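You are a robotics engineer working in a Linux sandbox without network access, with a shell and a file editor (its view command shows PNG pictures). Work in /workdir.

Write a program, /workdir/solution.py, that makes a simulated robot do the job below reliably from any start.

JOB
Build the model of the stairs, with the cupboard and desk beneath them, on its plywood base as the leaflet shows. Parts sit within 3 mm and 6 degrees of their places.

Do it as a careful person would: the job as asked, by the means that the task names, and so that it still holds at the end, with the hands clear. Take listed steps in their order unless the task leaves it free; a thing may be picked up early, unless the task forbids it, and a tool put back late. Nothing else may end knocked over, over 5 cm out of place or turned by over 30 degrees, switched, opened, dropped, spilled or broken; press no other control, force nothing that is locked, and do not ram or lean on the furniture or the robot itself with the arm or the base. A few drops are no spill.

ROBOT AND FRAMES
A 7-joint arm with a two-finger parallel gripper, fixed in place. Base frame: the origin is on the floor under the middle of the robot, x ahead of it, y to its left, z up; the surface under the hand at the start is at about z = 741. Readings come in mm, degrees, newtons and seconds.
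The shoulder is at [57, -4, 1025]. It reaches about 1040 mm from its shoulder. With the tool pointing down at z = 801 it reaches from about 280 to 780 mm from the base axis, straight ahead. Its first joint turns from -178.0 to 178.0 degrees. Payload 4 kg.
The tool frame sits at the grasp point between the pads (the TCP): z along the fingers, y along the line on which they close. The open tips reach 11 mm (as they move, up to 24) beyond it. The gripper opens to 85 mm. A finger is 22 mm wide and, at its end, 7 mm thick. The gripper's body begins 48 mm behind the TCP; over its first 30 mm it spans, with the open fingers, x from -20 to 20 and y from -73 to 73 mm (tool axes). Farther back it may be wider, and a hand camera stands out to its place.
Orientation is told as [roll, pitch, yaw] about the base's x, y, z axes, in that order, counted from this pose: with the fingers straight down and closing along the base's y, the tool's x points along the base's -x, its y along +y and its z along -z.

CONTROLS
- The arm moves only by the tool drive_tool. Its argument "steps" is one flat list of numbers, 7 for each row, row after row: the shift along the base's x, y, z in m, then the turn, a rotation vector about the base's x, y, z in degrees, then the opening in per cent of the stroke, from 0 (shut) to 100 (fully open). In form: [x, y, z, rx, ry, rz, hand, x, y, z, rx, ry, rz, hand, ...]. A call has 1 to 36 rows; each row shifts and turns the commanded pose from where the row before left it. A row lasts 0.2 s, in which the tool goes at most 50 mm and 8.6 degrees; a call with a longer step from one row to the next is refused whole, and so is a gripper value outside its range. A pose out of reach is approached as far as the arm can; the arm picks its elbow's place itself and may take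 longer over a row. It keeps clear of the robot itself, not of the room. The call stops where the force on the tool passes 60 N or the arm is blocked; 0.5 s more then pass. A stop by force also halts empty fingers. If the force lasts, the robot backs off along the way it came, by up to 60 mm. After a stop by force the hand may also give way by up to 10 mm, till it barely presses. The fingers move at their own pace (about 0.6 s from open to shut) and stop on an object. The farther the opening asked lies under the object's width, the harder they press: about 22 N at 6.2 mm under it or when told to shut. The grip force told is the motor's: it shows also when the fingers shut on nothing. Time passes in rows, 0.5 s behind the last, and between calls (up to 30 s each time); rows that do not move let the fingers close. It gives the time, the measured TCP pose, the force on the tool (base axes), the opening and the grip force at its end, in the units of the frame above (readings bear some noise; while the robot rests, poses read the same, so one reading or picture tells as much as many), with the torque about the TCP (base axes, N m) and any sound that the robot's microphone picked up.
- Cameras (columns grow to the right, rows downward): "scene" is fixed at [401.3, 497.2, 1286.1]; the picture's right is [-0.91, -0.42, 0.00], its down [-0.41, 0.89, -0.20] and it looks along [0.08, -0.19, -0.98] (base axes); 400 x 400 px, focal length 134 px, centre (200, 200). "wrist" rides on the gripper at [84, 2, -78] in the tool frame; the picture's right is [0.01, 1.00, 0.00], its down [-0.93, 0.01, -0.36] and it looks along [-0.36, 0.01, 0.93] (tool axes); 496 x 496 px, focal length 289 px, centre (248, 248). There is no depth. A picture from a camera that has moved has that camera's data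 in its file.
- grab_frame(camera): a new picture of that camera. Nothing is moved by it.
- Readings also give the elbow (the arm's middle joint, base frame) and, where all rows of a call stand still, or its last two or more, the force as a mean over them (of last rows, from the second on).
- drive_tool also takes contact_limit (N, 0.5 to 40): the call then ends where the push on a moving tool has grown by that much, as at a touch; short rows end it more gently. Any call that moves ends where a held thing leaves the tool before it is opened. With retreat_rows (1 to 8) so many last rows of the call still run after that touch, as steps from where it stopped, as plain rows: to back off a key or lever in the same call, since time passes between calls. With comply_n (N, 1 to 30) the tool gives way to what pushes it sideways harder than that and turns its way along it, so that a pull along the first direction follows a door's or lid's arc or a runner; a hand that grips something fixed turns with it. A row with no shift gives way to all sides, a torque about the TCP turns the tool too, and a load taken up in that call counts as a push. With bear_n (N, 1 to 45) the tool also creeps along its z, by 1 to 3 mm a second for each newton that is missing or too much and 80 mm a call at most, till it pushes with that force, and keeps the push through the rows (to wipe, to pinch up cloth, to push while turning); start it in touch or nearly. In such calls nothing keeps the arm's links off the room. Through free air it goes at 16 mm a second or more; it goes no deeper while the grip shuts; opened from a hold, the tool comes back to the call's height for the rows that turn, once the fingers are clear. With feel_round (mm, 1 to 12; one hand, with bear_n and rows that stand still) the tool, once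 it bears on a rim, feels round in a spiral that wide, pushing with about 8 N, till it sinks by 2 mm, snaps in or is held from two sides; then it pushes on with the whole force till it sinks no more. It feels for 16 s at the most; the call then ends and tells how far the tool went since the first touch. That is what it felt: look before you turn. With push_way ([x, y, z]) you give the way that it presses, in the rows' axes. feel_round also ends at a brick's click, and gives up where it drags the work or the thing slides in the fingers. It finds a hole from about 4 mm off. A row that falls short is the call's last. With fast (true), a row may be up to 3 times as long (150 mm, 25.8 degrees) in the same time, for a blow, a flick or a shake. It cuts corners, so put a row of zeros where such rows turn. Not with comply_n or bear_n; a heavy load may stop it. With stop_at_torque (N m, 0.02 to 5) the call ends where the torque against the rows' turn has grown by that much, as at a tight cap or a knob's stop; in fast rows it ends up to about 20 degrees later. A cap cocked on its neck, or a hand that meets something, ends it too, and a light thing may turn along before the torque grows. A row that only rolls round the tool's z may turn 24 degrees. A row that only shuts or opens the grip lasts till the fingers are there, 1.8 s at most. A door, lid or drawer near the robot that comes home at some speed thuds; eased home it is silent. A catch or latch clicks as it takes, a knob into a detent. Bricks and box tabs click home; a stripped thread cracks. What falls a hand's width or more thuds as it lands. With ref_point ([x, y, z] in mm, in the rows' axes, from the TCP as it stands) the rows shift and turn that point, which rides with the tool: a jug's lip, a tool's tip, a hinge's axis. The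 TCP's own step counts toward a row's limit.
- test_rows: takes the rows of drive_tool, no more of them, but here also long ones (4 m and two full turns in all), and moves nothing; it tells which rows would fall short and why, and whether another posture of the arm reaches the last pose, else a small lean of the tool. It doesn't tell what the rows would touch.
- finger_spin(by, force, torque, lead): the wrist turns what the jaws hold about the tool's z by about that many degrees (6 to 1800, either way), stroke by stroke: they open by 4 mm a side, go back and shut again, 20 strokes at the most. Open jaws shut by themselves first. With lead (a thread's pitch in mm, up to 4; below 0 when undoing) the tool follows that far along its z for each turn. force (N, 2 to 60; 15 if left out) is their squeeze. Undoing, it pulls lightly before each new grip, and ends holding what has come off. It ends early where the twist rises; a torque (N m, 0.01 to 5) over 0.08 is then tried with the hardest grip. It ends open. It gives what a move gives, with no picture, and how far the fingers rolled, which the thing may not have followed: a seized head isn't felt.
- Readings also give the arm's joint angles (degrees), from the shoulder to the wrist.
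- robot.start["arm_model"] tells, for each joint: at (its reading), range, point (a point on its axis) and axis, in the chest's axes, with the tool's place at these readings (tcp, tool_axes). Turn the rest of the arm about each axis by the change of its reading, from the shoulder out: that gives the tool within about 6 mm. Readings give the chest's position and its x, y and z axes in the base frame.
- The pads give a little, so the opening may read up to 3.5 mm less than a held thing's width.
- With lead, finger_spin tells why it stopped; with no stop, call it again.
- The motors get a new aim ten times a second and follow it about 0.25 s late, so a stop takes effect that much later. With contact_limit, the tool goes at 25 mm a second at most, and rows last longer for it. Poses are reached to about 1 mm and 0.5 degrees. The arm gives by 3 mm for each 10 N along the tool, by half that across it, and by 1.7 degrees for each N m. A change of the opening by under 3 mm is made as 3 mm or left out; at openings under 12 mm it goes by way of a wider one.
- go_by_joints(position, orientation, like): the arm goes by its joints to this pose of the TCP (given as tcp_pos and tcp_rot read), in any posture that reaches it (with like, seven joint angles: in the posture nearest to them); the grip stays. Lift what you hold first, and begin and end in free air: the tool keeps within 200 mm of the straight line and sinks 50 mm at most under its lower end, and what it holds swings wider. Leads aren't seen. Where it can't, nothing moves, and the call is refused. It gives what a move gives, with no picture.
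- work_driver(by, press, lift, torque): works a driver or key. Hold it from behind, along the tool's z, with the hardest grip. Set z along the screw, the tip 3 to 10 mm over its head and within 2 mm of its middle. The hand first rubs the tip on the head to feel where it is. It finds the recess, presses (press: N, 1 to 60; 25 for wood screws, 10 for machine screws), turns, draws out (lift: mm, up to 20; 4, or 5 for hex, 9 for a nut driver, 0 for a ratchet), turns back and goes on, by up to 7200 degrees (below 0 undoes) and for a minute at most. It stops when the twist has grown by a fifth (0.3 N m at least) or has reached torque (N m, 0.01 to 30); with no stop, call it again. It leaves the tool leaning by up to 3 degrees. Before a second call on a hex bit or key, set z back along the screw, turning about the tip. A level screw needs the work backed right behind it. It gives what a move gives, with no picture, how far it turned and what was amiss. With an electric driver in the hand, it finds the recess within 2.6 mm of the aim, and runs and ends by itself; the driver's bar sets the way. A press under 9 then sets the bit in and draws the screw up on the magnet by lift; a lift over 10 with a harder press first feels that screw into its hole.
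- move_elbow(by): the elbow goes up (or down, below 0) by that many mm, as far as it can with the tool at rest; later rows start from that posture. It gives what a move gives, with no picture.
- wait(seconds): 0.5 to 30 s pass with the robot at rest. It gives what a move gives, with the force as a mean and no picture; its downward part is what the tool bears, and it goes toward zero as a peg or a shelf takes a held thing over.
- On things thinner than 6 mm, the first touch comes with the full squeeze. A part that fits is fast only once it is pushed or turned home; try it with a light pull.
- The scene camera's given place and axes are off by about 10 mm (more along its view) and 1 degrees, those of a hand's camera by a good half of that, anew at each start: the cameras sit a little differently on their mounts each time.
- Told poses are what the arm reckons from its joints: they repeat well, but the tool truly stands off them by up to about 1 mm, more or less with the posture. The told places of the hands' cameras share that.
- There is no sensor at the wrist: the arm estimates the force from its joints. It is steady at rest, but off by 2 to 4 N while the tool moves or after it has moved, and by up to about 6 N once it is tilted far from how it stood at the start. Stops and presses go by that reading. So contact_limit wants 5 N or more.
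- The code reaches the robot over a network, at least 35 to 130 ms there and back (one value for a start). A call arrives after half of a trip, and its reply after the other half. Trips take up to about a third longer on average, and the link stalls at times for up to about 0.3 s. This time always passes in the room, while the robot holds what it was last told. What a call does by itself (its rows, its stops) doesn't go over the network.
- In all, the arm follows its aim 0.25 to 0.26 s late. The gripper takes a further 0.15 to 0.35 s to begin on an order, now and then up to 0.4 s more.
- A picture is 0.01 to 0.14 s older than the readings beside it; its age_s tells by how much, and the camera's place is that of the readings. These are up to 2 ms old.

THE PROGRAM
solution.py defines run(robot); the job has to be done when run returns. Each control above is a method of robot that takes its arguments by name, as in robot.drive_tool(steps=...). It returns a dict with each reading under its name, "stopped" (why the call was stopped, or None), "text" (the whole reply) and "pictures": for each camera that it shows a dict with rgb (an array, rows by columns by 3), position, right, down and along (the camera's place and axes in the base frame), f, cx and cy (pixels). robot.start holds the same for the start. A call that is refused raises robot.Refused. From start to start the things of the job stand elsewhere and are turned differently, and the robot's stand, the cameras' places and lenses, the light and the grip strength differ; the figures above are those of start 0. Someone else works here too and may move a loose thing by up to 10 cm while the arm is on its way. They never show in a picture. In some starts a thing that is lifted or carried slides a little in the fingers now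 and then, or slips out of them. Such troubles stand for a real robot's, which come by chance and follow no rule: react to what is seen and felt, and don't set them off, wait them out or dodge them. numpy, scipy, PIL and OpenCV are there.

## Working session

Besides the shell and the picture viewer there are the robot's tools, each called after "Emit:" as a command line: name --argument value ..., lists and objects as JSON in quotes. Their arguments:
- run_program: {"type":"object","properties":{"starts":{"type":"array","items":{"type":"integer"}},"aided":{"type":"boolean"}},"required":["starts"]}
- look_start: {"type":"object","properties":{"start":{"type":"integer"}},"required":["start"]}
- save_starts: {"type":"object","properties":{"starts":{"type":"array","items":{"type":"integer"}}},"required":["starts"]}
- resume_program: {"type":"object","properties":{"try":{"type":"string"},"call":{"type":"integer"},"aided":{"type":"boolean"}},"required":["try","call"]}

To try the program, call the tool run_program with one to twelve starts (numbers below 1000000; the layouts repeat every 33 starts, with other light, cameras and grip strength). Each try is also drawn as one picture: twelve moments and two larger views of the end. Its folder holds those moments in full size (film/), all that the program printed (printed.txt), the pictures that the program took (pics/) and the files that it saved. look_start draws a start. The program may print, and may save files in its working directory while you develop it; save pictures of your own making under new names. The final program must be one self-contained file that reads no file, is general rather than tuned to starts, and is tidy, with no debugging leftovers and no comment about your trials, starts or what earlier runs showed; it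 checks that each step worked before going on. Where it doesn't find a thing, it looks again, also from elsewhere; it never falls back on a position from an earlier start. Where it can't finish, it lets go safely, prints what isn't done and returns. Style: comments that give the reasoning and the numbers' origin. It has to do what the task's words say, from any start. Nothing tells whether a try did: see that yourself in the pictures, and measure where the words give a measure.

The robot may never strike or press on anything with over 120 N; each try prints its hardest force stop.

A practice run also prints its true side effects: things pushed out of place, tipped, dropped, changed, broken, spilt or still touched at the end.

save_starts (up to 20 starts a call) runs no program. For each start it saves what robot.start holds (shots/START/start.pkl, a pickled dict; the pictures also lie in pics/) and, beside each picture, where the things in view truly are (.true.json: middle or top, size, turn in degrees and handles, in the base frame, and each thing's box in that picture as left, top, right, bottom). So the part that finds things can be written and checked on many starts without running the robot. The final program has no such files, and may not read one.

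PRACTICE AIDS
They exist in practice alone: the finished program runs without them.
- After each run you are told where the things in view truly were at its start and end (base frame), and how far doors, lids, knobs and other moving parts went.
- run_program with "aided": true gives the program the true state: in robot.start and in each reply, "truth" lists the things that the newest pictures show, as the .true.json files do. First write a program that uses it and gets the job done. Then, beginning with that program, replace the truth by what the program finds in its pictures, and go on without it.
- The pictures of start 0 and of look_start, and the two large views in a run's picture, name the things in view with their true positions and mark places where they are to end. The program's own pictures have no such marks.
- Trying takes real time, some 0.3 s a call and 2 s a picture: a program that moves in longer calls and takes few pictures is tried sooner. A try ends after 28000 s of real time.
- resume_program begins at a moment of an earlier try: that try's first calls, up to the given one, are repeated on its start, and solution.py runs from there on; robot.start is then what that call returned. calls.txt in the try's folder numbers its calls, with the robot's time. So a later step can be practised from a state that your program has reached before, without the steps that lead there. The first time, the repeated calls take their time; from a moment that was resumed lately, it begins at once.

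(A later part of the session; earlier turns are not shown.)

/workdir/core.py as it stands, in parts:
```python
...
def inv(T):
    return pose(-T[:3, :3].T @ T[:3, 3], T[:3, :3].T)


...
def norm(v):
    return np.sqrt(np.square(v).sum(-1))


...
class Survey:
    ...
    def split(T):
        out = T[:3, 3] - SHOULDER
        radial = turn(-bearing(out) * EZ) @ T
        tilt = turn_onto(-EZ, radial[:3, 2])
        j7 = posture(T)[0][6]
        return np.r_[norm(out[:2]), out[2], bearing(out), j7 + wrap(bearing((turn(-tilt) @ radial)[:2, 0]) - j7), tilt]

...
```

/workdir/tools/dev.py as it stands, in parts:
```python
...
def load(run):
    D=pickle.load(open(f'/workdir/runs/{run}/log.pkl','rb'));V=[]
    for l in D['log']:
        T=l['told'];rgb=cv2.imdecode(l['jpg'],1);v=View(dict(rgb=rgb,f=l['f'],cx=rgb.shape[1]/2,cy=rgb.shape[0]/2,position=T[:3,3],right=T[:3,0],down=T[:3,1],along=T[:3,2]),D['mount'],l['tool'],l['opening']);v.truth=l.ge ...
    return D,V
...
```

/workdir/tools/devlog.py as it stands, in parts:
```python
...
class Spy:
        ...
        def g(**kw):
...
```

Emit:
run_program --starts '[0,2,8,10,11,13,14,15]' --aided true

```text
start 0: the program ran to its end; ended at 1455 s after 571 calls; force stops 0; side effects: none; picture: runs/015_start0/film.png
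truly, at the start (base frame, mm): model cupboard middle [616.0, 556.0, 769.0], turned -145.0 degrees; model desk leg middle [241.0, 399.0, 768.0], turned -101.0 degrees; model desk well middle [337.0, 642.0, 748.0], turned 43.0 degrees; model desk lid middle [200.0, 604.0, 751.0], turned -174.0 degrees; wall string middle [417.0, 438.0, 824.0], turned -159.0 degrees; open string middle [391.0, 521.0, 820.0], turned -161.0 degrees; stair tread middle [441.0, 13.0, 754.0], turned 1.0 degrees; newel post middle [356.0, 18.0, 799.0], turned -77.0 degrees; stair tread middle [468.0, -158.0, 754.0], turned 13.0 degrees; baluster middle [366.0, -27.0, 793.0], turned -77.0 degrees; stair tread middle [517.0, 19.0, 754.0], turned -5.0 degrees; baluster middle [384.0, -107.0, 793.0], turned -77.0 degrees; stair tread middle [542.0, -120.0, 754.0], turned 20.0 degrees; baluster middle [393.0, -146.0, 793.0], turned -77.0 degrees; stair tread middle [603.0, 46.0, 754.0], turned 9.0 degrees; baluster middle [375.0, -68.0, 793.0], turned -77.0 degrees
truly, at the end (base frame, mm): model cupboard middle [487.0, 258.0, 787.0], turned -77.0 degrees; model desk leg middle [507.0, 165.0, 778.0], turned 102.0 degrees; model desk well middle [500.0, 200.0, 806.0], turned 102.0 degrees; model desk lid middle [497.0, 200.0, 808.0], turned -78.0 degrees; wall string middle [528.0, 261.0, 832.0], turned -77.0 degrees; open string middle [449.0, 243.0, 830.0], turned -78.0 degrees; stair tread middle [466.0, 352.0, 782.0], turned -78.0 degrees; newel post middle [470.0, 148.0, 951.0], turned -63.0 degrees; stair tread middle [509.0, 157.0, 912.0], turned -78.0 degrees; baluster middle [462.0, 187.0, 919.0], turned -33.0 degrees; stair tread middle [492.0, 235.0, 860.0], turned 102.0 degrees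; baluster middle [444.0, 265.0, 867.0], turned -47.0 degrees; stair tread middle [483.0, 274.0, 834.0], turned -78.0 degrees; baluster middle [435.0, 304.0, 841.0], turned -18.0 degrees; stair tread middle [501.0, 196.0, 886.0], turned -77.0 degrees; baluster middle [453.0, 226.0, 893.0], turned -48.0 degrees
Trouble: the desk lid lies the other way round.
Trouble: the desk lid slipped out of the fingers.
Trouble: the handrail is not where it was.
Trouble: the handrail is not where it was.
Trouble: the handrail is not where it was.
Trouble: the handrail is not where it was.
Trouble: the handrail is not where it was.
Trouble: the handrail is not where it was.
All 19 parts are seen in their places.

start 2: the program ran to its end; ended at 664 s after 269 calls; force stops 0; side effects: none; picture: runs/015_start2/film.png
truly, at the start (base frame, mm): model cupboard middle [169.0, 835.0, 773.0], turned -179.0 degrees; model desk leg middle [50.0, 506.0, 772.0], turned -44.0 degrees; model desk well middle [-55.0, 774.0, 752.0], turned 22.0 degrees; model desk lid middle [-78.0, 602.0, 758.0], turned -38.0 degrees; wall string middle [115.0, 655.0, 830.0], turned -126.0 degrees; open string middle [72.0, 665.0, 824.0], turned -122.0 degrees; stair tread middle [423.0, 329.0, 758.0], turned 35.0 degrees; newel post middle [494.0, 184.0, 804.0], turned -36.0 degrees; stair tread middle [557.0, 242.0, 758.0], turned 68.0 degrees; baluster middle [429.0, 231.0, 798.0], turned -36.0 degrees; stair tread middle [501.0, 402.0, 758.0], turned 42.0 degrees; baluster middle [461.0, 207.0, 798.0], turned -36.0 degrees; stair tread middle [590.0, 325.0, 758.0], turned 47.0 degrees; baluster middle [358.0, 282.0, 798.0], turned -36.0 degrees; stair tread middle [527.0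, 473.0, 758.0], turned 60.0 degrees; baluster middle [526.0, 160.0, 798.0], turned -36.0 degrees
truly, at the end (base frame, mm): model cupboard middle [296.0, 549.0, 791.0], turned -37.0 degrees; model desk leg middle [373.0, 493.0, 782.0], turned -36.0 degrees; model desk lid middle [342.0, 511.0, 812.0], turned -35.0 degrees; wall string middle [325.0, 578.0, 837.0], turned -36.0 degrees; open string middle [278.0, 513.0, 834.0], turned -36.0 degrees; stair tread middle [219.0, 605.0, 786.0], turned -36.0 degrees; stair tread middle [557.0, 242.0, 758.0], turned 68.0 degrees; stair tread middle [222.0, 603.0, 802.0], turned -35.0 degrees; stair tread middle [590.0, 325.0, 758.0], turned 47.0 degrees; stair tread middle [527.0, 473.0, 758.0], turned 60.0 degrees; stair tread middle [649.0, 375.0, 758.0], turned 36.0 degrees; handrail middle [203.0, 410.0, 763.0], turned -69.0 degrees; stair model leaflet middle [534.0, 722.0, 878.0], turned -42.0 degrees
Trouble: the tread slipped out of the fingers.
Trouble: the tread lies where the hand cannot take it.
Trouble: the tread lies where the hand cannot take it.
Trouble: the tread lies where the hand cannot take it.
Stopped: the tread could not be fitted.
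Not done; still to be fitted: tread, tread, tread, tread, tread, baluster, baluster, baluster, baluster, newel post, newel post, handrail.

start 8: the program ran to its end; ended at 491 s after 166 calls; force stops 0; side effects: sm cupboard on the floor; picture: runs/015_start8/film.png
truly, at the start (base frame, mm): model cupboard middle [355.0, 405.0, 769.0], turned -22.0 degrees; model desk leg middle [463.0, 335.0, 768.0], turned -51.0 degrees; model desk well middle [510.0, 581.0, 748.0], turned -7.0 degrees; model desk lid middle [361.0, 592.0, 744.0], turned 58.0 degrees; wall string middle [526.0, 445.0, 826.0], turned 14.0 degrees; open string middle [539.0, 392.0, 823.0], turned 14.0 degrees; stair tread middle [564.0, -65.0, 754.0], turned 18.0 degrees; newel post middle [501.0, -135.0, 800.0], turned -76.0 degrees; stair tread middle [606.0, -177.0, 754.0], turned 18.0 degrees; baluster middle [491.0, -94.0, 794.0], turned -76.0 degrees; stair tread middle [660.0, -55.0, 754.0], turned 18.0 degrees; baluster middle [481.0, -49.0, 794.0], turned -76.0 degrees; stair tread middle [686.0, -180.0, 754.0], turned 27.0 degrees; baluster middle [520.0, -212.0, 794.0], turned -76.0 degrees; stair tread middle [726.0, -6.0, 754.0], turned 33.0 degrees; baluster middle [529.0, -251.0, 794.0], turned -76.0 degrees
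truly, at the end (base frame, mm): model cupboard middle [-173.0, 306.0, 31.0], turned 177.0 degrees; model desk leg middle [463.0, 335.0, 768.0], turned -51.0 degrees; model desk well middle [510.0, 581.0, 748.0], turned -7.0 degrees; model desk lid middle [361.0, 592.0, 744.0], turned 58.0 degrees; wall string middle [526.0, 445.0, 826.0], turned 14.0 degrees; open string middle [539.0, 392.0, 823.0], turned 14.0 degrees; stair tread middle [564.0, -65.0, 754.0], turned 18.0 degrees; newel post middle [501.0, -135.0, 800.0], turned -76.0 degrees; stair tread middle [606.0, -177.0, 754.0], turned 18.0 degrees; baluster middle [491.0, -94.0, 794.0], turned -76.0 degrees; stair tread middle [660.0, -55.0, 754.0], turned 18.0 degrees; baluster middle [481.0, -49.0, 794.0], turned -76.0 degrees; stair tread middle [686.0, -180.0, 754.0], turned 27.0 degrees; stair tread middle [726.0, -6.0, 754.0], turned 33.0 degrees; stair tread middle [767.0, -158.0, 754.0], turned 4.0 degrees; newel post middle [511.0, -174.0, 800.0], turned -76.0 degrees
Trouble: the cupboard slipped out of the fingers.
Trouble: the cupboard cannot be found.
Trouble: the cupboard cannot be found.
Trouble: the cupboard cannot be found.
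Stopped: the cupboard could not be fitted.
Not done; still to be fitted: cupboard, desk leg, desk well, desk lid, wall string, open string, tread, tread, tread, tread, tread, tread, baluster, baluster, baluster, baluster, newel post, newel post, handrail.

start 10: the program ran to its end; ended at 848 s after 317 calls; force stops 0; side effects: none; picture: runs/015_start10/film.png
truly, at the start (base frame, mm): model cupboard middle [360.0, 706.0, 776.0], turned -130.0 degrees; model desk leg middle [305.0, 408.0, 775.0], turned -107.0 degrees; model desk well middle [255.0, 673.0, 755.0], turned -102.0 degrees; model desk lid middle [162.0, 538.0, 760.0], turned -165.0 degrees; wall string middle [387.0, 530.0, 833.0], turned -148.0 degrees; open string middle [358.0, 577.0, 830.0], turned -148.0 degrees; stair tread middle [561.0, 110.0, 761.0], turned 15.0 degrees; newel post middle [539.0, -15.0, 807.0], turned -58.0 degrees; stair tread middle [650.0, 11.0, 761.0], turned 15.0 degrees; baluster middle [518.0, 19.0, 801.0], turned -58.0 degrees; stair tread middle [627.0, 162.0, 761.0], turned 38.0 degrees; baluster middle [471.0, 94.0, 801.0], turned -58.0 degrees; stair tread middle [706.0, 61.0, 761.0], turned 31.0 degrees; baluster middle [560.0, -49.0, 801.0], turned -58.0 degrees; stair tread middle [773.0, 241.0, 751.0], turned 41.0 degrees; baluster middle [495.0, 55.0, 801.0], turned -58.0 degrees
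truly, at the end (base frame, mm): model cupboard middle [515.0, 364.0, 794.0], turned -57.0 degrees; model desk leg middle [565.0, 284.0, 785.0], turned -58.0 degrees; model desk well middle [546.0, 314.0, 813.0], turned -58.0 degrees; model desk lid middle [387.0, 491.0, 756.0], turned 33.0 degrees; wall string middle [387.0, 531.0, 833.0], turned -148.0 degrees; open string middle [358.0, 577.0, 830.0], turned -148.0 degrees; stair tread middle [561.0, 110.0, 761.0], turned 15.0 degrees; stair tread middle [650.0, 11.0, 761.0], turned 15.0 degrees; stair tread middle [627.0, 162.0, 761.0], turned 38.0 degrees; baluster middle [471.0, 94.0, 801.0], turned -58.0 degrees; stair tread middle [706.0, 61.0, 761.0], turned 31.0 degrees; stair tread middle [773.0, 241.0, 751.0], turned 41.0 degrees; stair tread middle [760.0, 94.0, 761.0], turned 36.0 degrees; handrail middle [362.0, 268.0, 766.0], turned -79.0 degrees; stair model leaflet middle [685.0, 575.0, 881.0], turned -67.0 degrees
Trouble: the desk lid slipped out of the fingers.
Trouble: the desk lid lies the other way round.
Trouble: the desk lid lies where the hand cannot take it.
Stopped: the desk lid could not be fitted.
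Not done; still to be fitted: desk lid, wall string, open string, tread, tread, tread, tread, tread, tread, baluster, baluster, baluster, baluster, newel post, newel post, handrail.

start 11: the program ran to its end; ended at 1124 s after 517 calls; force stops 0; side effects: none; picture: runs/015_start11/film.png
truly, at the start (base frame, mm): model cupboard middle [278.0, 621.0, 764.0], turned 31.0 degrees; model desk leg middle [263.0, 386.0, 763.0], turned -66.0 degrees; model desk well middle [196.0, 583.0, 743.0], turned -46.0 degrees; model desk lid middle [137.0, 523.0, 749.0], turned -57.0 degrees; wall string middle [316.0, 543.0, 821.0], turned 33.0 degrees; open string middle [350.0, 487.0, 818.0], turned 27.0 degrees; stair tread middle [513.0, 66.0, 749.0], turned 39.0 degrees; newel post middle [505.0, -46.0, 795.0], turned -57.0 degrees; stair tread middle [605.0, -49.0, 749.0], turned 39.0 degrees; baluster middle [484.0, -13.0, 789.0], turned -57.0 degrees; stair tread middle [593.0, 108.0, 749.0], turned 22.0 degrees; baluster middle [436.0, 61.0, 789.0], turned -57.0 degrees; stair tread middle [681.0, 9.0, 749.0], turned 38.0 degrees; stair tread middle [646.0, 175.0, 749.0], turned 29.0 degrees; stair tread middle [739.0, 62.0, 749.0], turned 17.0 degrees; newel post middle [549.0, -114.0, 795.0], turned -57.0 degrees
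truly, at the end (base frame, mm): model cupboard middle [476.0, 332.0, 782.0], turned -57.0 degrees; model desk leg middle [527.0, 253.0, 773.0], turned -57.0 degrees; model desk lid middle [506.0, 281.0, 803.0], turned -57.0 degrees; wall string middle [512.0, 349.0, 828.0], turned -57.0 degrees; open string middle [445.0, 305.0, 825.0], turned -57.0 degrees; stair tread middle [532.0, 245.0, 907.0], turned -57.0 degrees; newel post middle [498.0, 223.0, 947.0], turned -15.0 degrees; stair tread middle [489.0, 311.0, 855.0], turned -57.0 degrees; baluster middle [477.0, 256.0, 915.0], turned -9.0 degrees; stair tread middle [445.0, 379.0, 803.0], turned -57.0 degrees; baluster middle [433.0, 324.0, 863.0], turned -27.0 degrees; stair tread middle [467.0, 346.0, 829.0], turned -57.0 degrees; baluster middle [455.0, 290.0, 889.0], turned 3.0 degrees; stair tread middle [510.0, 278.0, 881.0], turned -57.0 degrees; baluster middle [412.0, 357.0, 837.0], turned -27.0 degrees; stair tread middle [423.0, 413.0, 777.0], turned -58.0 degrees
Trouble: the arm does not get to its place.
Trouble: the tread slipped out of the fingers.
Trouble: the handrail is not where it was.
All 19 parts are seen in their places.

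start 13: the program ran to its end; ended at 968 s after 459 calls; force stops 0; side effects: none; picture: runs/015_start13/film.png
truly, at the start (base frame, mm): model cupboard middle [300.0, 464.0, 772.0], turned -108.0 degrees; model desk leg middle [321.0, 250.0, 771.0], turned -68.0 degrees; model desk well middle [510.0, 424.0, 751.0], turned 38.0 degrees; model desk lid middle [481.0, 540.0, 747.0], turned 0.0 degrees; wall string middle [484.0, 341.0, 829.0], turned 5.0 degrees; open string middle [489.0, 286.0, 826.0], turned 5.0 degrees; stair tread middle [462.0, -162.0, 757.0], turned 8.0 degrees; newel post middle [367.0, -142.0, 803.0], turned -85.0 degrees; stair tread middle [488.0, -331.0, 757.0], turned 11.0 degrees; baluster middle [375.0, -230.0, 797.0], turned -85.0 degrees; stair tread middle [550.0, -166.0, 757.0], turned 0.0 degrees; baluster middle [379.0, -269.0, 797.0], turned -85.0 degrees; stair tread middle [550.0, -306.0, 757.0], turned 4.0 degrees; baluster middle [372.0, -188.0, 797.0], turned -85.0 degrees; stair tread middle [690.0, -121.0, 747.0], turned 3.0 degrees; baluster middle [383.0, -309.0, 797.0], turned -85.0 degrees
truly, at the end (base frame, mm): model cupboard middle [528.0, 80.0, 790.0], turned -84.0 degrees; model desk leg middle [537.0, -14.0, 781.0], turned -85.0 degrees; model desk well middle [534.0, 21.0, 809.0], turned 96.0 degrees; model desk lid middle [531.0, 20.0, 811.0], turned -84.0 degrees; wall string middle [569.0, 77.0, 836.0], turned -85.0 degrees; open string middle [489.0, 70.0, 833.0], turned -85.0 degrees; stair tread middle [526.0, 95.0, 837.0], turned -85.0 degrees; newel post middle [480.0, 171.0, 825.0], turned 36.0 degrees; stair tread middle [538.0, -25.0, 915.0], turned -85.0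 degrees; baluster middle [487.0, 91.0, 871.0], turned -39.0 degrees; stair tread middle [531.0, 55.0, 863.0], turned -85.0 degrees; baluster middle [484.0, 131.0, 845.0], turned -40.0 degrees; stair tread middle [534.0, 15.0, 889.0], turned -85.0 degrees; baluster middle [491.0, 51.0, 897.0], turned -40.0 degrees; stair tread middle [520.0, 175.0, 785.0], turned -85.0 degrees; baluster middle [495.0, 12.0, 923.0], turned -25.0 degrees
Trouble: the cupboard is not where it was.
Trouble: the handrail is not where it was.
All 19 parts are seen in their places.

start 14: the program ran to its end; ended at 712 s after 308 calls; force stops 0; side effects: none; picture: runs/015_start14/film.png
truly, at the start (base frame, mm): model cupboard middle [191.0, 812.0, 760.0], turned 100.0 degrees; model desk leg middle [210.0, 459.0, 759.0], turned -81.0 degrees; model desk well middle [86.0, 755.0, 739.0], turned 14.0 degrees; model desk lid middle [12.0, 569.0, 744.0], turned 100.0 degrees; wall string middle [211.0, 573.0, 817.0], turned -133.0 degrees; open string middle [155.0, 603.0, 811.0], turned -126.0 degrees; stair tread middle [485.0, 212.0, 745.0], turned 35.0 degrees; newel post middle [527.0, 58.0, 790.0], turned -43.0 degrees; stair tread middle [600.0, 94.0, 745.0], turned 48.0 degrees; baluster middle [469.0, 112.0, 784.0], turned -43.0 degrees; stair tread middle [526.0, 268.0, 745.0], turned 47.0 degrees; baluster middle [438.0, 141.0, 784.0], turned -43.0 degrees; stair tread middle [630.0, 163.0, 745.0], turned 40.0 degrees; baluster middle [404.0, 172.0, 784.0], turned -43.0 degrees; stair tread middle [606.0, 334.0, 745.0], turned 41.0 degrees; baluster middle [498.0, 85.0, 784.0], turned -43.0 degrees
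truly, at the end (base frame, mm): model cupboard middle [378.0, 445.0, 778.0], turned -43.0 degrees; model desk leg middle [447.0, 380.0, 769.0], turned -43.0 degrees; model desk lid middle [419.0, 402.0, 799.0], turned -43.0 degrees; wall string middle [409.0, 470.0, 824.0], turned -43.0 degrees; open string middle [355.0, 411.0, 821.0], turned -43.0 degrees; stair tread middle [305.0, 512.0, 773.0], turned -46.0 degrees; newel post middle [527.0, 58.0, 790.0], turned -43.0 degrees; stair tread middle [600.0, 94.0, 745.0], turned 48.0 degrees; baluster middle [469.0, 112.0, 784.0], turned -43.0 degrees; stair tread middle [526.0, 268.0, 745.0], turned 47.0 degrees; baluster middle [438.0, 141.0, 784.0], turned -43.0 degrees; stair tread middle [630.0, 163.0, 745.0], turned 40.0 degrees; baluster middle [404.0, 172.0, 784.0], turned -43.0 degrees; stair tread middle [533.0, 419.0, 735.0], turned 48.0 degrees; baluster middle [498.0, 85.0, 784.0], turned -43.0 degrees; stair tread middle [550.0, 358.0, 739.0], turned 132.0 degrees
Trouble: the desk lid slipped out of the fingers.
Trouble: the tread slipped out of the fingers.
Trouble: the tread slipped out of the fingers.
Trouble: the tread lies where the hand cannot take it.
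Trouble: the tread lies where the hand cannot take it.
Stopped: the tread could not be fitted.
Not done; still to be fitted: tread, tread, tread, tread, tread, baluster, baluster, baluster, baluster, newel post, newel post, handrail.

start 15: the program ran to its end; ended at 1094 s after 528 calls; force stops 0; side effects: none; picture: runs/015_start15/film.png
truly, at the start (base frame, mm): model cupboard middle [142.0, 652.0, 761.0], turned -148.0 degrees; model desk leg middle [191.0, 429.0, 760.0], turned -38.0 degrees; model desk well middle [292.0, 784.0, 740.0], turned 115.0 degrees; model desk lid middle [158.0, 837.0, 736.0], turned 5.0 degrees; wall string middle [250.0, 560.0, 818.0], turned -129.0 degrees; open string middle [207.0, 595.0, 815.0], turned -129.0 degrees; stair tread middle [543.0, 233.0, 746.0], turned 52.0 degrees; newel post middle [567.0, 91.0, 791.0], turned -39.0 degrees; stair tread middle [654.0, 113.0, 746.0], turned 67.0 degrees; baluster middle [536.0, 117.0, 785.0], turned -39.0 degrees; stair tread middle [606.0, 297.0, 746.0], turned 50.0 degrees; baluster middle [468.0, 173.0, 785.0], turned -39.0 degrees; stair tread middle [701.0, 171.0, 746.0], turned 53.0 degrees; baluster middle [504.0, 143.0, 785.0], turned -39.0 degrees; stair tread middle [601.0, 443.0, 736.0], turned 44.0 degrees; baluster middle [629.0, 40.0, 785.0], turned -39.0 degrees
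truly, at the end (base frame, mm): model cupboard middle [424.0, 442.0, 779.0], turned -39.0 degrees; model desk leg middle [497.0, 382.0, 770.0], turned -40.0 degrees; model desk lid middle [467.0, 402.0, 800.0], turned -39.0 degrees; wall string middle [454.0, 469.0, 825.0], turned -39.0 degrees; open string middle [403.0, 408.0, 822.0], turned -39.0 degrees; stair tread middle [412.0, 452.0, 826.0], turned -39.0 degrees; stair tread middle [349.0, 503.0, 774.0], turned -39.0 degrees; baluster middle [417.0, 396.0, 885.0], turned 38.0 degrees; stair tread middle [380.0, 478.0, 800.0], turned -39.0 degrees; baluster middle [355.0, 446.0, 833.0], turned -9.0 degrees; stair tread middle [442.0, 427.0, 852.0], turned -39.0 degrees; baluster middle [386.0, 421.0, 859.0], turned -9.0 degrees; stair tread middle [504.0, 376.0, 904.0], turned -39.0 degrees; baluster middle [583.0, 313.0, 738.0], turned 142.0 degrees; stair tread middle [473.0, 401.0, 878.0], turned -39.0 degrees; handrail middle [328.0, 315.0, 751.0], turned -70.0 degrees
Trouble: the baluster slipped out of the fingers.
Trouble: the baluster has turned in the fingers.
Trouble: the baluster has turned in the fingers.
Trouble: the baluster has turned in the fingers.
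Trouble: the baluster has turned in the fingers.
Trouble: the baluster lies where the hand cannot take it.
Trouble: the baluster lies where the hand cannot take it.
Trouble: the baluster lies where the hand cannot take it.
Stopped: the baluster could not be fitted.
Not done; still to be fitted: baluster, newel post, newel post, handrail.
```

```bash
cd /workdir; rm -rf runs/*/pics; python3 tools/sm.py 015; for s in 0 2 8 10 11 14 15; do echo "== $s"; grep -B7 "TROUBLE.*slipped" runs/015_start$s/notes.txt | grep -v "remeasure\|decoy\| at \|TROUBLE\|^--" | cut -c1-150; done
```

```text
015_start0 found 19 min 0.56 false 0.44 | 1:~27.f 3:[the other way round] 3t1:[out of the fingers] 3t2:. 4:~55~56.2 5:.f 18:R.[not where it was] 18t2:R[not where it was] 18t4:R[not where it was] 18t6:R[not where it was] 18t8:R[not where it was] 18t10:R[not where it was] 18t12:~189. 19:???. 19:?? end:1896 review sup 0.29 off 2.4 rot 2.3
015_start10 found 19 min 0.55 false 0.42 | 3:[out of the fingers] 3t1:SSSSSSS[the other way round] 3t9:SSSS[hand cannot take it] 3t14: end:986 review sup 0.60 off 1.3 rot 1.8
015_start11 found 19 min 0.45 false 0.4 | 5:~51~52. 9:.2 11:S[get to its place] 11t2:~104[out of the fingers] 11t4:. 17:.2 18:R.[not where it was] 18t2:. 19:???? end:1347 review sup 0.53 off 1.2 rot 1.7
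015_start13 found 19 min 0.63 false 0.48 | 0:[not where it was] 0t1:.2 1:.f 8:.f 18:R.[not where it was] 18t2:. 19: end:1179 review sup 0.59 off 1.4 rot 0.8
015_start14 found 19 min 0.65 false 0.51 | 3:[out of the fingers] 3t1:. 6:.f 7:[out of the fingers] 7t1:[out of the fingers] 7t3:[hand cannot take it] 7t5:[hand cannot take it] 7t11: end:844 review sup 0.64 off 2.1 rot 3.2
015_start15 found 19 min 0.54 false 0.42 | 3:S. 14:[out of the fingers] 14t1:[turned in the fingers] 14t3:.[turned in the fingers] 14t5:.[turned in the fingers] 14t7:.[turned in the fingers] 14t9:.~165. 15:[hand cannot take it] 15t1:[hand cannot take it] 15t7:[hand cannot take it] 15t13: end:1241 review sup 0.50 off 1.2 rot 1.0
015_start2 found 19 min 0.61 false 0.47 | 0:R.. 1:.f 2:.f 7:[out of the fingers] 7t1:?[hand cannot take it] 7t3:?[hand cannot take it] 7t9:?[hand cannot take it] 7t15: end:861 review sup 0.51 off 1.6 rot 1.2
015_start8 found 19 min 0.58 false 0.58 | 0:[out of the fingers] 0t1:[cupboard cannot be found] 0t2:[cupboard cannot be found] 0t7:[cupboard cannot be found] 0t12: end:1417
== 0
 shut 53.30 (0.7 0.4 0.3 | -0.2 -0.1 0.2) [-0.2  0.4 -0.4] 5.40
 held 40 0.74 90 (-0.9 0.2 -0.1 | 0.2 0.4 -0.2) 53.30 TRUE [ 0.4 -0.1  0.8] foot 0.6 tilt 6
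  [113] drive_tool heard: thud / stopped in row 11: the held thing left the tool; the commanded pose is now the measured one
== 2
pick tread 3.40 1.20 1.17 1.03 59 59 (0.0 0.0 23.9 | 180.0 0.0 90.0)
 shut 42.90 (0.4 -0.4 0.5 | 0.2 0.1 -0.1) [ 0.3 -0.8 -1. ] 21.70
 held 67 0.84 101 (-0.9 0.3 -0.2 | -0.1 -0.2 -0.0) 42.90 TRUE [ 0.  -0.6  0.3] foot 0.4 tilt 0
  [198] drive_tool stopped in row 27: the held thing left the tool; the commanded pose is now the measured one
== 8
pick cupboard 1.52 0.00 0.73 0.79 66 66 (0.0 0.0 53.6 | 180.0 0.0 0.0)
 shut 50.00 (-0.2 0.2 0.2 | 0.1 0.1 -0.1) [ 1.5 -0.7  0.7] 83.80
 held 21 0.65 120 (-0.1 0.1 0.5 | -0.0 0.3 0.0) 50.00 TRUE [ 0.7 -0.6  0.7] foot 0.9 tilt 0
  [54] drive_tool stopped in row 4: the held thing left the tool; the commanded pose is now the measured one
== 10
 shut 53.20 (-0.2 0.1 0.0 | 0.2 -0.2 0.0) [ 0.2 -3.   3.1] 20.00
 held 39 0.86 90 (-0.5 -0.0 -0.2 | 0.1 0.9 -0.1) 53.20 TRUE [ 0.1 -0.4 -0.1] foot -1.0 tilt 6
  [109] drive_tool heard: thud / stopped in row 29: the held thing left the tool; the commanded pose is now the measured one
== 11
pick tread 9.49 3.39 5.32 0.78 53 59 (0.0 -41.9 26.0 | 180.0 -15.0 90.0)
 shut 42.90 (-0.5 1.9 -2.1 | 0.8 0.0 -0.1) [2.9 0.9 6.4] 92.40
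 held 104 0.94 101 (0.7 -0.2 2.3 | 0.4 -0.1 -1.2) 42.90 TRUE [-1.1 -0.1  0.8] foot 0.9 tilt 12
  [297] drive_tool stopped in row 27: the held thing left the tool; the commanded pose is now the measured one
== 14
pick desk lid 3.37 2.00 0.59 0.78 69.60 69.60 (0.0 -1.5 20.2 | 180.0 0.0 0.0)
 shut 53.10 (0.0 0.5 -0.0 | -0.1 -0.1 0.3) [ 0.1 -1.8  1.1] 32.70
  [107] drive_tool stopped in row 6: the held thing left the tool; the commanded pose is now the measured one
pick tread 3.13 1.20 0.91 1.02 59 59 (0.0 0.0 23.9 | 180.0 0.0 90.0)
 shut 42.90 (-0.1 0.4 0.4 | -0.0 0.1 -0.1) [ 1.3 -0.9  0.2] 85.90
 held 71 0.86 101 (-0.0 0.1 -0.7 | 0.1 -0.1 0.0) 42.90 TRUE [-0.4  0.4  0.8] foot 1.1 tilt 0
  [203] drive_tool heard: thud / stopped in row 11: the held thing left the tool; the commanded pose is now the measured one
  [230] move_elbow 
 shut 42.90 (0.1 -0.6 -0.2 | -0.2 -0.1 -0.2) [ 1.3 -0.7  0.3] 85.60
 held 84 0.91 101 (-0.1 0.1 0.0 | 0.2 -0.0 0.1) 42.90 
  [236] drive_tool heard: thud / stopped in row 18: the held thing left the tool; the commanded pose is now the measured one
== 15
pick baluster 0.99 0.00 0.52 0.48 25 25 (0.0 0.0 92.9 | 180.0 0.0 180.0)
 shut 9.10 (-0.3 -0.2 -0.2 | -0.1 0.0 0.0) [-1.8 -1.9  3. ] 45.40
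 held 112 0.45 51 (0.5 0.1 0.6 | -0.1 -0.1 -0.0) 9.10 TRUE [ 0.2 -0.1  0.9] foot 0.5 tilt 0
  [330] drive_tool heard: thud / stopped in row 19: the held thing left the tool; the commanded pose is now the measured one
```

```bash
cd /workdir; cat > tools/dr.py <<'E'
# drops and slides against all picks
import glob,re,sys,collections,numpy as np
N=collections.Counter()
for f in sorted(sum([glob.glob(f'/workdir/runs/{a}*/notes.txt') for a in sys.argv[1:]],[])):
    out=[];n=0;F=[]
    for l in open(f):
        w=l.split()
        if l.startswith('pick'): k=re.match(r'pick ([a-z ]*) ',l)[1].split()[-1];g=re.search(r'\((.*?)\|',l)[1].split();k+=g[2] if k in('tread','lid') else ''
        if l.startswith(' shut'):
            n+=1;N[k]+=1;h=0
            try: F.append(float(w[-1]))
            except: pass
        if l.startswith(' held'):
            v=np.array([float(x) for x in re.search(r'\((.*?)\)',l)[1].replace('|','').split()]);h+=1
            if v@v>6 and h<4: out.append(f'{n}:{k}~{h}({v[2]:.0f},{v[4]:.0f})')
        if 'left the tool' in l: out.append(f"{n}:{k}DROP@{re.search(r'row (\d+)',l)[1]}/{h}")
    print(f.split('/')[-2],n,'picks',np.median(F) if F else '',*out[:9])
print(dict(N))
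E
python3 tools/dr.py 006 007 008 009 010 011 013 015
```

```text
007_start2 0 picks 
008_start2 18 picks 21.85 4:wellDROP@5/1 5:lid9.9~2(0,-0) 5:lid9.9~3(0,-0) 7:string~2(2,-2) 7:string~3(3,-2)
009_start2 15 picks 21.7 7:handrail~1(-2,-1) 7:handrail~2(3,1)
010_start0 15 picks 21.9 2:leg~2(1,-0) 3:well~2(6,-0) 8:string~1(1,-4) 11:tread26.7DROP@15/1
010_start1 3 picks 58.7
010_start12 10 picks 24.85
010_start6 9 picks 71.4
011_start1 21 picks 58.7 4:lid11.1~1(3,-0) 8:tread23.9DROP@4/1 20:handrail~1(1,1) 20:handrail~2(-0,4)
011_start12 21 picks 24.8 20:handrail~2(-0,-0) 21:handrail~3(3,1)
011_start3 3 picks 94.1
011_start4 13 picks 93.2 1:cupboard~2(5,-0) 13:balusterDROP@14/1
011_start5 19 picks 51.6 19:handrail~1(-3,-2) 19:handrail~2(-3,-0)
011_start6 19 picks 71.6 2:leg~2(5,0) 19:postDROP@11/1
013_start10 18 picks 51.75 2:leg~3(-2,-0) 3:wellDROP@10/1 6:lid13.2~1(6,-1) 6:lid13.2~3(-2,-1) 7:string~2(-4,1) 13:string~2(3,0)
013_start7 22 picks 76.69999999999999 14:tread23.6~1(1,-0) 22:handrail~2(4,0)
013_start8 10 picks 82.95 4:lid12.2~1(8,-1) 4:lid12.2DROP@26/1 5:lid12.2DROP@6/0 7:lid12.2DROP@6/0 8:lid12.2~1(6,-0) 8:lid12.2DROP@25/15 9:lid-17.5~1(-1,-1) 9:lid-17.5~2(-2,1) 10:lid-17.9~1(7,-0)
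013_start9 23 picks 79.6 20:handrail~1(2,2) 21:handrail~1(3,2)
015_start0 22 picks 21.85 2:leg~1(1,0) 4:lid20.2DROP@11/1 6:string~1(1,-4) 6:string~2(6,0) 21:handrail~2(4,2)
015_start10 4 picks 51.25 4:lid20.2DROP@29/1
015_start11 21 picks 94.3 6:string~1(1,-4) 6:string~2(4,-2) 12:tread26.0~1(2,-0) 12:tread26.0DROP@27/1
015_start13 20 picks 33.75
015_start14 10 picks 85.5 4:lid20.2DROP@6/0 9:tread23.9DROP@11/1 10:tread23.9DROP@18/1
015_start15 20 picks 45.6 15:balusterDROP@19/1 20:baluster~1(3,0)
015_start2 9 picks 21.6 9:tread23.9DROP@27/1
015_start8 1 picks 83.8 1:cupboardDROP@4/1
{'cupboard': 25, 'leg': 22, 'well': 24, 'lid9.9': 5, 'string': 46, 'tread23.7': 10, 'tread20.2': 4, 'baluster': 53, 'post': 21, 'handrail': 28, 'lid11.4': 2, 'tread26.7': 1, 'tread25.2': 2, 'tread26.5': 1, 'tread23.6': 5, 'lid11.1': 1, 'tread17.7': 18, 'tread23.9': 31, 'tread15.3': 2, 'tread24.4': 8, 'lid13.2': 2, 'tread22.3': 10, 'tread19.9': 1, 'lid8.9': 2, 'lid11.0': 1, 'tread19.8': 1, 'tread24.7': 1, 'lid14.3': 1, 'lid12.2': 6, 'lid-17.5': 1, 'lid-17.9': 1, 'lid20.2': 4, 'lid9.0': 3, 'tread26.0': 1, 'lid22.3': 1, 'lid22.9': 1}
```

```bash
cd /workdir; cat > tools/dr2.py <<'E'
import glob,re,sys,collections,numpy as np
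for f in sorted(sum([glob.glob(f'/workdir/runs/{a}*/notes.txt') for a in sys.argv[1:]],[])):
    out=[];F=0
    for l in open(f):
        w=l.split()
        if l.startswith('pick'): k=re.match(r'pick ([a-z ]*) ',l)[1].split()[-1][:2];g=re.search(r'\((.*?)\|',l)[1].split();k=k.upper() if k in('tr','li') and float(g[2])>(23 if k=='tr' else 19) else k
        if l.startswith(' shut'): H=[];F=w[-1]
        if l.startswith(' held'):
            H.append(np.array([float(x) for x in re.search(r'\((.*?)\)',l)[1].replace('|','').split()]))
            if len(H)==2:
                d=H[1]-(H[0] if np.linalg.norm(H[0][:3])+np.linalg.norm(H[0][3:])<2 else 0);out.append(f'{k}{d[2]:.1f}'.replace('0.','.'))
        if 'left the tool' in l: out.append(k+'DROP')
    print(f.split('/')[-2][1:],F,*out[:21])
E
python3 tools/dr2.py 008 010 011 013 015
```

```text
08_start2 21.70 cu-.1 le-.1 weDROP we-.3 li.3 st.1 st2.1 TR.3 TR.1 TR.5 TR.4 tr.4 tr.1 ba-.1 ba-.1 ba.7 ba-.2 po-.4
10_start0 22.10 cu.1 le1.9 we6.0 li.2 st-.2 st.1 TR.2 TRDROP TR.2 TR.2 TR.2
10_start1 59.00 cu.2 le.0 we.1
10_start12 25.00 cu.4 le-.2 we.1 li.0 st.0 st.0 tr.3 TR.1 TR.2 TR.2
10_start6 71.60 cu.0 le-.1 we.1 li.1 st.1 st-.1 tr.1 TR.1 TR.1
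11_start1 58.70 cu.0 le-.1 we.0 li.1 st.0 st.2 tr.1 TRDROP TR.1 tr-.1 TR.0 TR.1 TR.1 ba.0 ba-.1 ba.0 ba.0 po-.1 po.0 ha-.2 ha.1
11_start12 24.60 cu.3 le-.2 we.2 li.1 st-.1 st.1 tr.3 TR.2 TR.2 tr.2 TR.0 tr.0 tr.2 ba.2 ba-.1 ba-.2 ba.0 po.0 po.1 ha-.5 ha.0
11_start3 93.50 cu.2 le.0 we.1
11_start4 95.20 cu4.0 le-.4 we.0 li.1 st-.4 st.1 tr.2 TR.1 tr.2 tr.1 TR.2 TR.1 baDROP
11_start5 51.50 cu.2 le-.1 we.0 li-.1 st.0 st.0 tr.2 TR.2 TR.1 TR.0 tr.0 tr.1 ba.0 ba.0 ba-.1 ba.1 po.1 po.1 ha-2.8
11_start6 71.70 cu.0 le5.0 we.0 li.1 st.0 st-.2 tr.1 TR.1 TR.0 TR.3 TR.0 TR.0 tr.0 ba.0 ba.0 ba.0 ba.0 po.1 poDROP
13_start10 51.80 cu.2 le.2 weDROP we.1 we.1 li-.1 st-4.5 st.0 st-.1 st.1 st.0 st.2 st3.1 st-.2 st.0 st.0 st-.1 st.0
13_start7 76.90 cu-.2 le-.2 we.0 li.1 st-.1 st.0 tr.2 TR.1 TR.1 TR.2 tr.0 TR-.1 ba.1 ba.1 ba.0 ba.0 po.3 po.0 ha-.8 ha3.6
13_start8 83.30 cu.5 le.0 we-.1 liDROP liDROP liDROP li-.1 liDROP li-2.2 li.1
13_start9 79.70 cu.8 le.0 we.2 li.1 st.0 st.0 tr.1 TR.4 tr.3 TR.1 tr.3 TR.2 ba-.1 ba.0 ba.0 ba.0 po-.4 po.1 ha.1 ha-.0 ha.0
15_start0 21.90 cu.2 le.0 we.2 LIDROP li.1 st6.1 st.1 tr.2 TR.1 TR.2 TR.2 TR.9 tr.2 ba-.1 ba.0 ba.0 ba-.1 po.2 po.0 ha-.3 ha3.2
15_start10 20.00 cu.2 le.2 we.0 LIDROP
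15_start11 94.80 cu.0 le-.3 we.2 li.9 st-.2 st4.1 TR.4 TR.2 TR.3 TR.4 tr.4 TRDROP tr.2 ba.2 ba.0 ba-.2 ba-.1 po-.5 po-.2 ha-.1 ha.5
15_start13 34.00 cu-.1 le-.1 we.0 LI.4 st-.1 st-.2 tr.2 TR.2 tr.0 tr.2 tr.1 tr.2 ba.0 ba.0 ba-.1 ba.0 po.0 po-.1 ha.2 ha-.3
15_start14 85.60 cu.1 le.1 we.0 LIDROP LI.3 st.2 st.2 tr.2 TRDROP TRDROP
15_start15 45.50 cu-.1 le.0 we.2 LI.4 st.1 st.1 tr.2 TR.2 tr.3 TR.3 TR.1 TR.2 ba.1 ba-.0 baDROP ba.0 ba.0 ba.0 ba.4 ba-.2
15_start2 21.70 cu.0 cu-.1 le.5 we-.2 li-.2 st.2 st.2 tr.2 TRDROP
15_start8 83.80 cuDROP
```

```bash
cd /workdir/tools; cat > dr3.py <<'E'
# where drops happened and where the part was found
from dev import *
import glob,re
for d in sorted(sum([glob.glob(f'/workdir/runs/{a}*') for a in sys.argv[1:]],[])):
    L=open(d+'/notes.txt').read().split('\n');C=None
    for i,l in enumerate(L):
        if l.startswith('pick'): ip=i
        if 'TROUBLE' in l and 'slipped' in l:
            C=C or pickle.load(open(d+'/log.pkl','rb'))['check'];c=C[L[i+1].split()[2]];o=c['own'];B=inv(o['base'])
            h=[x for x in L[i:i+12] if x.startswith(' hunt')]
            print(d.split('/')[-1],l.split()[2:4],'from',(B@o['taken'][0])[:3,3].round(),'stop',(B@c['aim']@o['in_hand'])[:3,3].round(),re.search(r'row \d+',L[i-1]+' row 0')[0],'found',h[min(1,len(h)-1)].split(']')[1] if h else '')
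E
python3 dr3.py 015; sed -n 50,56p ../runs/015_start8/calls.txt | cut -c1-400; ls ../runs/015_start8/film
```

```text
015_start0 ['desk', 'lid'] from [-404. -204.   -2.] stop [-316. -117.  172.] row 11 found  0.85 (-357.2 -156.6 15.0 | -12.6 -10.3 -123.8)
015_start10 ['desk', 'lid'] from [-338. -208.   -1.] stop [-166.  -65.  172.] row 29 found  0.80 (-174.7 -26.6 3.0 | 179.9 -0.0 91.8)
015_start11 ['tread', 'slipped'] from [ 220. -124.  -11.] stop [114. -10. 178.] row 27 found  0.77 (181.6 14.1 14.0 | 6.5 -0.7 103.1)
015_start14 ['desk', 'lid'] from [-359. -162.    1.] stop [-359. -162.   25.] row 6 found  0.88 (-355.4 -161.2 18.2 | 4.2 3.1 143.4)
015_start14 ['tread', 'slipped'] from [236.  77.  -8.] stop [176.  74. 183.] row 11 found  0.81 (126.9 88.1 -0.2 | -0.1 -0.1 85.3)
015_start14 ['tread', 'slipped'] from [358.  64.  -8.] stop [ 81.  58. 183.] row 18 found  0.84 (178.5 55.4 4.7 | -0.1 13.7 -5.4)
015_start15 ['baluster', 'slipped'] from [ 408. -181.  -13.] stop [115. -44. 174.] row 19 found  0.85 (200.3 -46.8 5.5 | -168.4 89.5 -77.0)
015_start2 ['tread', 'slipped'] from [246.   0.  -8.] stop [-63.   0.  79.] row 27 found  0.75 (-96.0 0.8 54.3 | 0.2 -30.3 0.4)
015_start8 ['cupboard', 'slipped'] from [-276. -203.  -18.] stop [-266. -188.   63.] row 4 found  0.17 (-456.4 -139.4 78.5 | 176.9 0.2 131.6)
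50 123.2 s drive_tool
51 124.9 s drive_tool
52 126.7 s drive_tool
53 126.8 s grab_frame
54 128.7 s drive_tool
55 130.4 s drive_tool
56 131.8 s drive_tool
00_0s.png
01_15s.png
02_38s.png
03_57s.png
04_74s.png
05_123s.png
06_171s.png
07_204s.png
08_263s.png
09_332s.png
10_416s.png
11_491s.png
```

```bash
cd /workdir; awk '/checkpoint 7t3/,/checkpoint 7t5/' runs/015_start14/notes.txt | grep -v REVIEW | cut -c1-170;  awk '/checkpoint 3t1/,0' runs/015_start10/notes.txt | grep "slid\|TROU" | cut -c1-190 | head -14; grep -m3 hunt runs/015_start10/notes.txt;  grep -m2 hunt runs/015_start2/notes.txt; awk '/checkpoint 14t1/,/checkpoint 15t1/' runs/015_start15/notes.txt | grep "pick\|held\|TROU\|hunt\|shut" | cut -c1-150; cat tools/see.py
```

```text
== checkpoint 7t3 call 236 t 525.10 real 649
 hunt [85, 86, 87] 0.83 (178.4 55.3 5.0 | -0.1 13.6 -5.5)
 hunt [88, 89, 90] 0.84 (178.5 55.4 4.7 | -0.1 13.7 -5.4)
TROUBLE the tread lies where the hand cannot take it
== checkpoint 7t5 call 259 t 585.70 real 714
slide False 3 (-174.7 -26.6 3.0 | 179.9 -0.0 91.8) (-173.8 -56.6 2.5 | 180.0 0.0 91.8) (-174.1 34.6 28.4 | -171.5 12.4 2.7)
 slid [-1.  -1.2 -0.5] (-0.2 0.7 -0.2 | 0.1 -0.0 -0.3)
slide False 2 (-176.9 -55.9 2.6 | 179.9 0.1 87.6) (-176.1 -35.9 2.5 | -180.0 0.0 87.6) (-172.1 -116.0 28.6 | 172.9 24.0 -3.9)
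 slid [-0.7 -2.9  1.1] (0.1 -0.9 0.1 | 0.2 0.1 0.1)
slide False 3 (-177.9 -35.1 2.5 | 179.7 0.0 91.2) (-177.3 -65.1 2.5 | -180.0 0.0 91.2) (-175.9 31.0 27.6 | 176.9 14.7 0.8)
 slid [ 0.5 -1.1  3.2] (-0.8 0.2 -1.1 | -0.2 -0.1 -0.1)
slide False 2 (-178.3 -63.5 2.6 | 179.9 -0.0 89.0) (-178.0 -43.5 2.5 | 180.0 0.0 89.0) (-172.0 -125.8 28.5 | 173.6 24.2 -2.4)
 slid [ 1.4 -2.5  3.1] (0.6 -0.1 -0.3 | -0.2 0.1 0.1)
slide False 2 (-178.4 -45.3 2.4 | 179.9 0.1 90.9) (-178.1 -65.3 2.5 | 180.0 0.0 90.9) (-176.0 20.8 27.6 | 176.8 14.7 0.5)
 slid [0.2 0.6 2.1] (-0.0 0.5 -1.6 | -0.1 0.3 -0.0)
slide False 2 (-178.9 -58.1 2.6 | 179.6 -0.0 89.7) (-178.8 -38.1 2.5 | 180.0 0.0 89.7) (-171.8 -120.4 28.4 | 173.9 24.3 -1.6)
 slid [ 0.8 -2.6  3.4] (0.5 0.1 -0.0 | 0.3 0.1 0.1)
slide False 2 (-178.1 -39.4 4.4 | -179.2 1.0 -89.4) (-178.0 -59.5 2.5 | 180.0 0.0 -89.5) (-170.5 21.9 28.4 | -171.8 12.6 1.5)
TROUBLE the desk lid lies the other way round
 hunt [40, 41, 42] 0.76 (-174.9 -26.5 2.4 | 179.6 -0.1 91.9)
 hunt [43, 44, 45] 0.80 (-174.7 -26.6 3.0 | 179.9 -0.0 91.8)
 hunt [51, 52, 53] 0.71 (-176.7 -55.8 2.7 | 179.6 -0.2 87.5)
 hunt [68, 69, 70] 0.77 (-96.2 1.0 54.4 | -0.3 29.6 -179.7)
 hunt [71, 72, 73] 0.75 (-96.0 0.8 54.3 | 0.2 -30.3 0.4)
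 hunt [113, 114, 115] 0.80 (200.4 -46.9 5.8 | 178.7 89.6 -89.8)
 hunt [116, 117, 118] 0.85 (200.3 -46.8 5.5 | -168.4 89.5 -77.0)
pick baluster 1.03 0.00 0.55 0.48 25 25 (0.0 0.0 92.9 | 180.0 0.0 0.0)
 shut 9.10 (-0.5 0.3 -0.6 | -0.0 0.1 -0.2) [-0.1 -0.6  0.8] 45.00
 held 125 0.39 51 (0.6 0.2 0.9 | 0.2 -0.1 0.0) 9.10 TRUE [-0.4  0.   0.5] foot -0.0 tilt 0
TROUBLE the baluster has turned in the fingers
 held 126 0.38 51 (0.6 0.2 0.9 | 0.1 -0.3 -0.0) 9.10 TRUE [0.4 0.3 0.9] foot 0.4 tilt 0
 hunt [127, 128, 129] 0.65 (287.7 -180.6 5.0 | -0.2 -0.0 0.0)
 hunt [130, 131, 132] 0.69 (287.5 -180.6 5.3 | -0.2 0.1 0.0)
pick baluster 1.53 0.00 0.80 0.73 25 25 (0.0 0.0 92.9 | 180.0 0.0 180.0)
 shut 9.10 (-0.5 0.4 0.2 | -0.2 -0.1 0.2) [-2.  -1.2  0.2] 45.50
 held 135 0.43 51 (0.5 0.1 0.7 | 0.4 0.1 0.0) 9.10 TRUE [0.6 0.6 1. ] foot 0.5 tilt 0
TROUBLE the baluster has turned in the fingers
 held 136 0.44 51 (0.5 0.1 0.7 | 0.3 -0.2 -0.0) 9.10 TRUE [0.7 0.8 1.3] foot 0.9 tilt 0
 hunt [137, 138, 139] 0.66 (287.1 -180.3 5.2 | -0.1 0.1 0.0)
 hunt [140, 141, 142] 0.67 (286.9 -180.3 5.4 | -0.1 0.3 0.0)
pick baluster 1.53 0.00 0.80 0.73 25 25 (0.0 0.0 92.9 | 180.0 0.0 0.0)
 shut 9.10 (-0.0 -0.2 0.4 | -0.1 -0.3 -0.1) [-1.2 -1.2  0.8] 46.50
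 held 145 0.41 52 (0.3 0.2 0.4 | -0.1 0.3 -0.0) 9.10 TRUE [-0.1  0.1  1.2] foot 0.7 tilt 0
TROUBLE the baluster has turned in the fingers
 held 146 0.42 51 (0.3 0.2 0.4 | -0.1 0.1 0.0) 9.10 TRUE [0.2 0.4 1.5] foot 1.0 tilt 0
 hunt [147, 148, 149] 0.66 (287.5 -180.9 5.2 | -0.1 0.3 0.0)
 hunt [150, 151, 152] 0.68 (287.6 -180.9 5.4 | -0.1 -0.0 0.0)
pick baluster 2.47 0.75 0.99 0.73 25 25 (6.4 0.0 94.9 | 180.0 -15.0 180.0)
 shut 8.90 (0.2 -0.5 0.0 | 0.2 0.0 -0.0) [-1.4 -0.2  0.6] 46.30
 held 155 0.41 40 (0.1 0.1 0.1 | -0.3 -0.1 -0.0) 8.90 TRUE [0.1 0.6 0. ] foot 0.5 tilt 0
TROUBLE the baluster has turned in the fingers
 held 156 0.43 42 (0.3 0.1 0.5 | -0.2 2.2 -0.0) 8.90 TRUE [-1.5  1.5  1.1] foot 0.7 tilt 0
 hunt [157, 158, 159] 0.64 (287.1 -180.9 5.1 | -0.1 0.1 0.0)
 hunt [160, 161, 162] 0.68 (287.3 -181.0 5.5 | -0.1 -0.0 0.0)
pick baluster 2.47 0.75 0.99 0.73 25 25 (-6.4 0.0 94.9 | 180.0 -15.0 0.0)
 shut 8.90 (-0.7 -0.2 0.1 | -0.1 -0.2 -0.1) [-2.  -0.3  1. ] 45.50
 held 165 0.43 41 (-0.6 0.2 3.1 | -0.2 0.3 -0.0) 8.90 TRUE [0.8 0.1 2.9] foot 2.4 tilt 0
 held 166 0.48 42 (-0.1 -0.1 -0.2 | 0.2 0.3 0.0) 8.90 TRUE [-0.   0.6  2.1] foot 2.6 tilt 0
 held 167 0.51 42 (-0.0 -0.1 -0.1 | 0.2 0.3 0.0) 8.90 TRUE [0.6 0.2 2. ] foot 2.5 tilt 1
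TROUBLE the baluster lies where the hand cannot take it
# see.py RUN id id ... : pictures with the program's fits (id: whole picture, idc: cropped to the first mark, idl: to the last, idr: raw)
from dev import *
import core
D,V=load(sys.argv[1]);ims=[];n=len(sys.argv)-2;cols=min(n,3 if n in(5,6,9) else 4);size=min(620,1800//cols)
for a in sys.argv[2:]:
    i=int(a.rstrip('clr'));it=[(getattr(core,k),T) for j,k,T in D['marks'] if j==i];bl=it
    if 'c' in a: it=it[:1]
    if 'l' in a: it=it[-1:]
    ims.append(overlay(V[i],it,size,crop='c' in a or 'l' in a,blockers=bl,label=a,pad=25,raw='r' in a))
sheet(ims,cols)
```

```bash
cd /workdir/tools; python3 see.py 015_start15 125c 125cr 135c 135cr; cp ../v/a.png ../v/b.png; awk '/checkpoint 18 /,0' ../runs/015_start0/notes.txt | grep "stopover\|hunt\|down\|doubt\|pick" | cut -c1-130 | head -24;  awk '/checkpoint 19 /,0' ../runs/015_start0/notes.txt | grep -B1 "doubt\|pick" | cut -c1-130
```

```text
stopover 9.35 0 (301.0 50.0 -1.2 | -37.8 27.2 -34.5)
pick handrail 6.14 0.75 0.94 4.46 26 16 (-5.4 -19.9 -3.5 | 80.5 31.8 162.3)
 down (0.6 -0.9 -0.3 | 0.1 -0.1 -0.2) [0.5 1.2 1.1] True
pick handrail 2.16 0.00 1.46 0.71 28 28 (0.0 0.0 13.9 | 180.0 0.0 180.0)
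 hunt [145, 146, 147] 0.54 (301.2 38.5 14.1 | 0.5 33.1 -13.6)
 hunt [148, 149, 150] 0.48 (304.0 36.4 16.3 | 72.5 11.0 17.6)
stopover 8.44 0 (301.0 50.0 -1.2 | 37.8 27.2 -175.5)
pick handrail 5.17 0.75 1.17 3.26 26 16 (-5.4 19.9 -3.5 | -80.5 31.8 -162.3)
 hunt [152, 153, 154] 0.54 (301.2 38.7 14.5 | 2.3 33.1 -12.6)
 hunt [155, 156, 157] 0.47 (303.7 36.5 16.4 | -107.8 -11.1 -45.1)
stopover 8.37 0 (301.0 50.0 -1.2 | -37.8 27.2 -34.5)
pick handrail 5.17 0.75 1.16 3.26 26 16 (5.4 -19.9 3.5 | -99.5 -31.8 17.7)
 hunt [159, 160, 161] 0.49 (303.5 36.6 16.4 | 72.5 11.0 17.6)
 hunt [162, 163, 164] 0.48 (304.1 36.6 16.4 | 73.4 10.5 17.8)
stopover 8.42 0 (301.0 50.0 -1.2 | 37.8 27.2 -175.5)
pick handrail 5.16 0.75 1.15 3.26 26 16 (-5.4 19.9 -3.5 | -80.5 31.8 -162.3)
 hunt [166, 167, 168] 0.54 (301.3 38.6 15.0 | 0.9 33.2 -13.4)
 hunt [169, 170, 171] 0.48 (304.3 36.5 16.4 | 72.7 11.0 17.6)
stopover 8.43 0 (301.0 50.0 -1.2 | 37.8 27.2 -175.5)
pick handrail 5.17 0.75 1.16 3.26 26 16 (-5.4 19.9 -3.5 | -80.5 31.8 -162.3)
 hunt [173, 174, 175] 0.49 (304.6 36.3 16.2 | 72.7 10.9 17.6)
 hunt [176, 177, 178] 0.48 (304.4 36.2 15.8 | 73.4 10.7 17.8)
stopover 8.42 0 (301.0 50.0 -1.2 | 37.8 27.2 -175.5)
pick handrail 5.16 0.75 1.15 3.26 26 16 (-5.4 19.9 -3.5 | -80.5 31.8 -162.3)
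REVIEW tread 0.55 264 (0.3 1.0 0.0 | -0.4 -0.6 -0.5) 192
 doubt 0.55 (0.4 1.1 0.1 | -0.4 -1.1 -0.6)
--
REVIEW tread 0.54 264 (-0.4 0.3 -0.1 | -0.3 -0.2 -0.6) 192
 doubt 0.54 (-0.3 0.4 -0.1 | -0.3 -0.3 -0.6)
--
REVIEW handrail 0.29 562 (0.4 -2.3 0.4 | 0.7 0.0 -1.1) 192
 doubt 0.60 (-2.9 -0.1 5.2 | -3.8 -3.0 -2.8)
pick handrail 1.98 0.00 1.02 0.96 28 28 (0.0 0.0 13.9 | 180.0 0.0 180.0)
--
REVIEW tread 0.54 258 (0.4 0.8 0.2 | -0.4 -0.6 -0.6) 202
 doubt 0.54 (0.4 0.8 0.3 | -0.4 -1.0 -0.6)
--
REVIEW tread 0.55 262 (-0.5 0.4 -0.0 | -0.3 -0.1 -0.5) 202
 doubt 0.55 (-0.4 0.4 -0.0 | -0.3 -0.2 -0.6)
```

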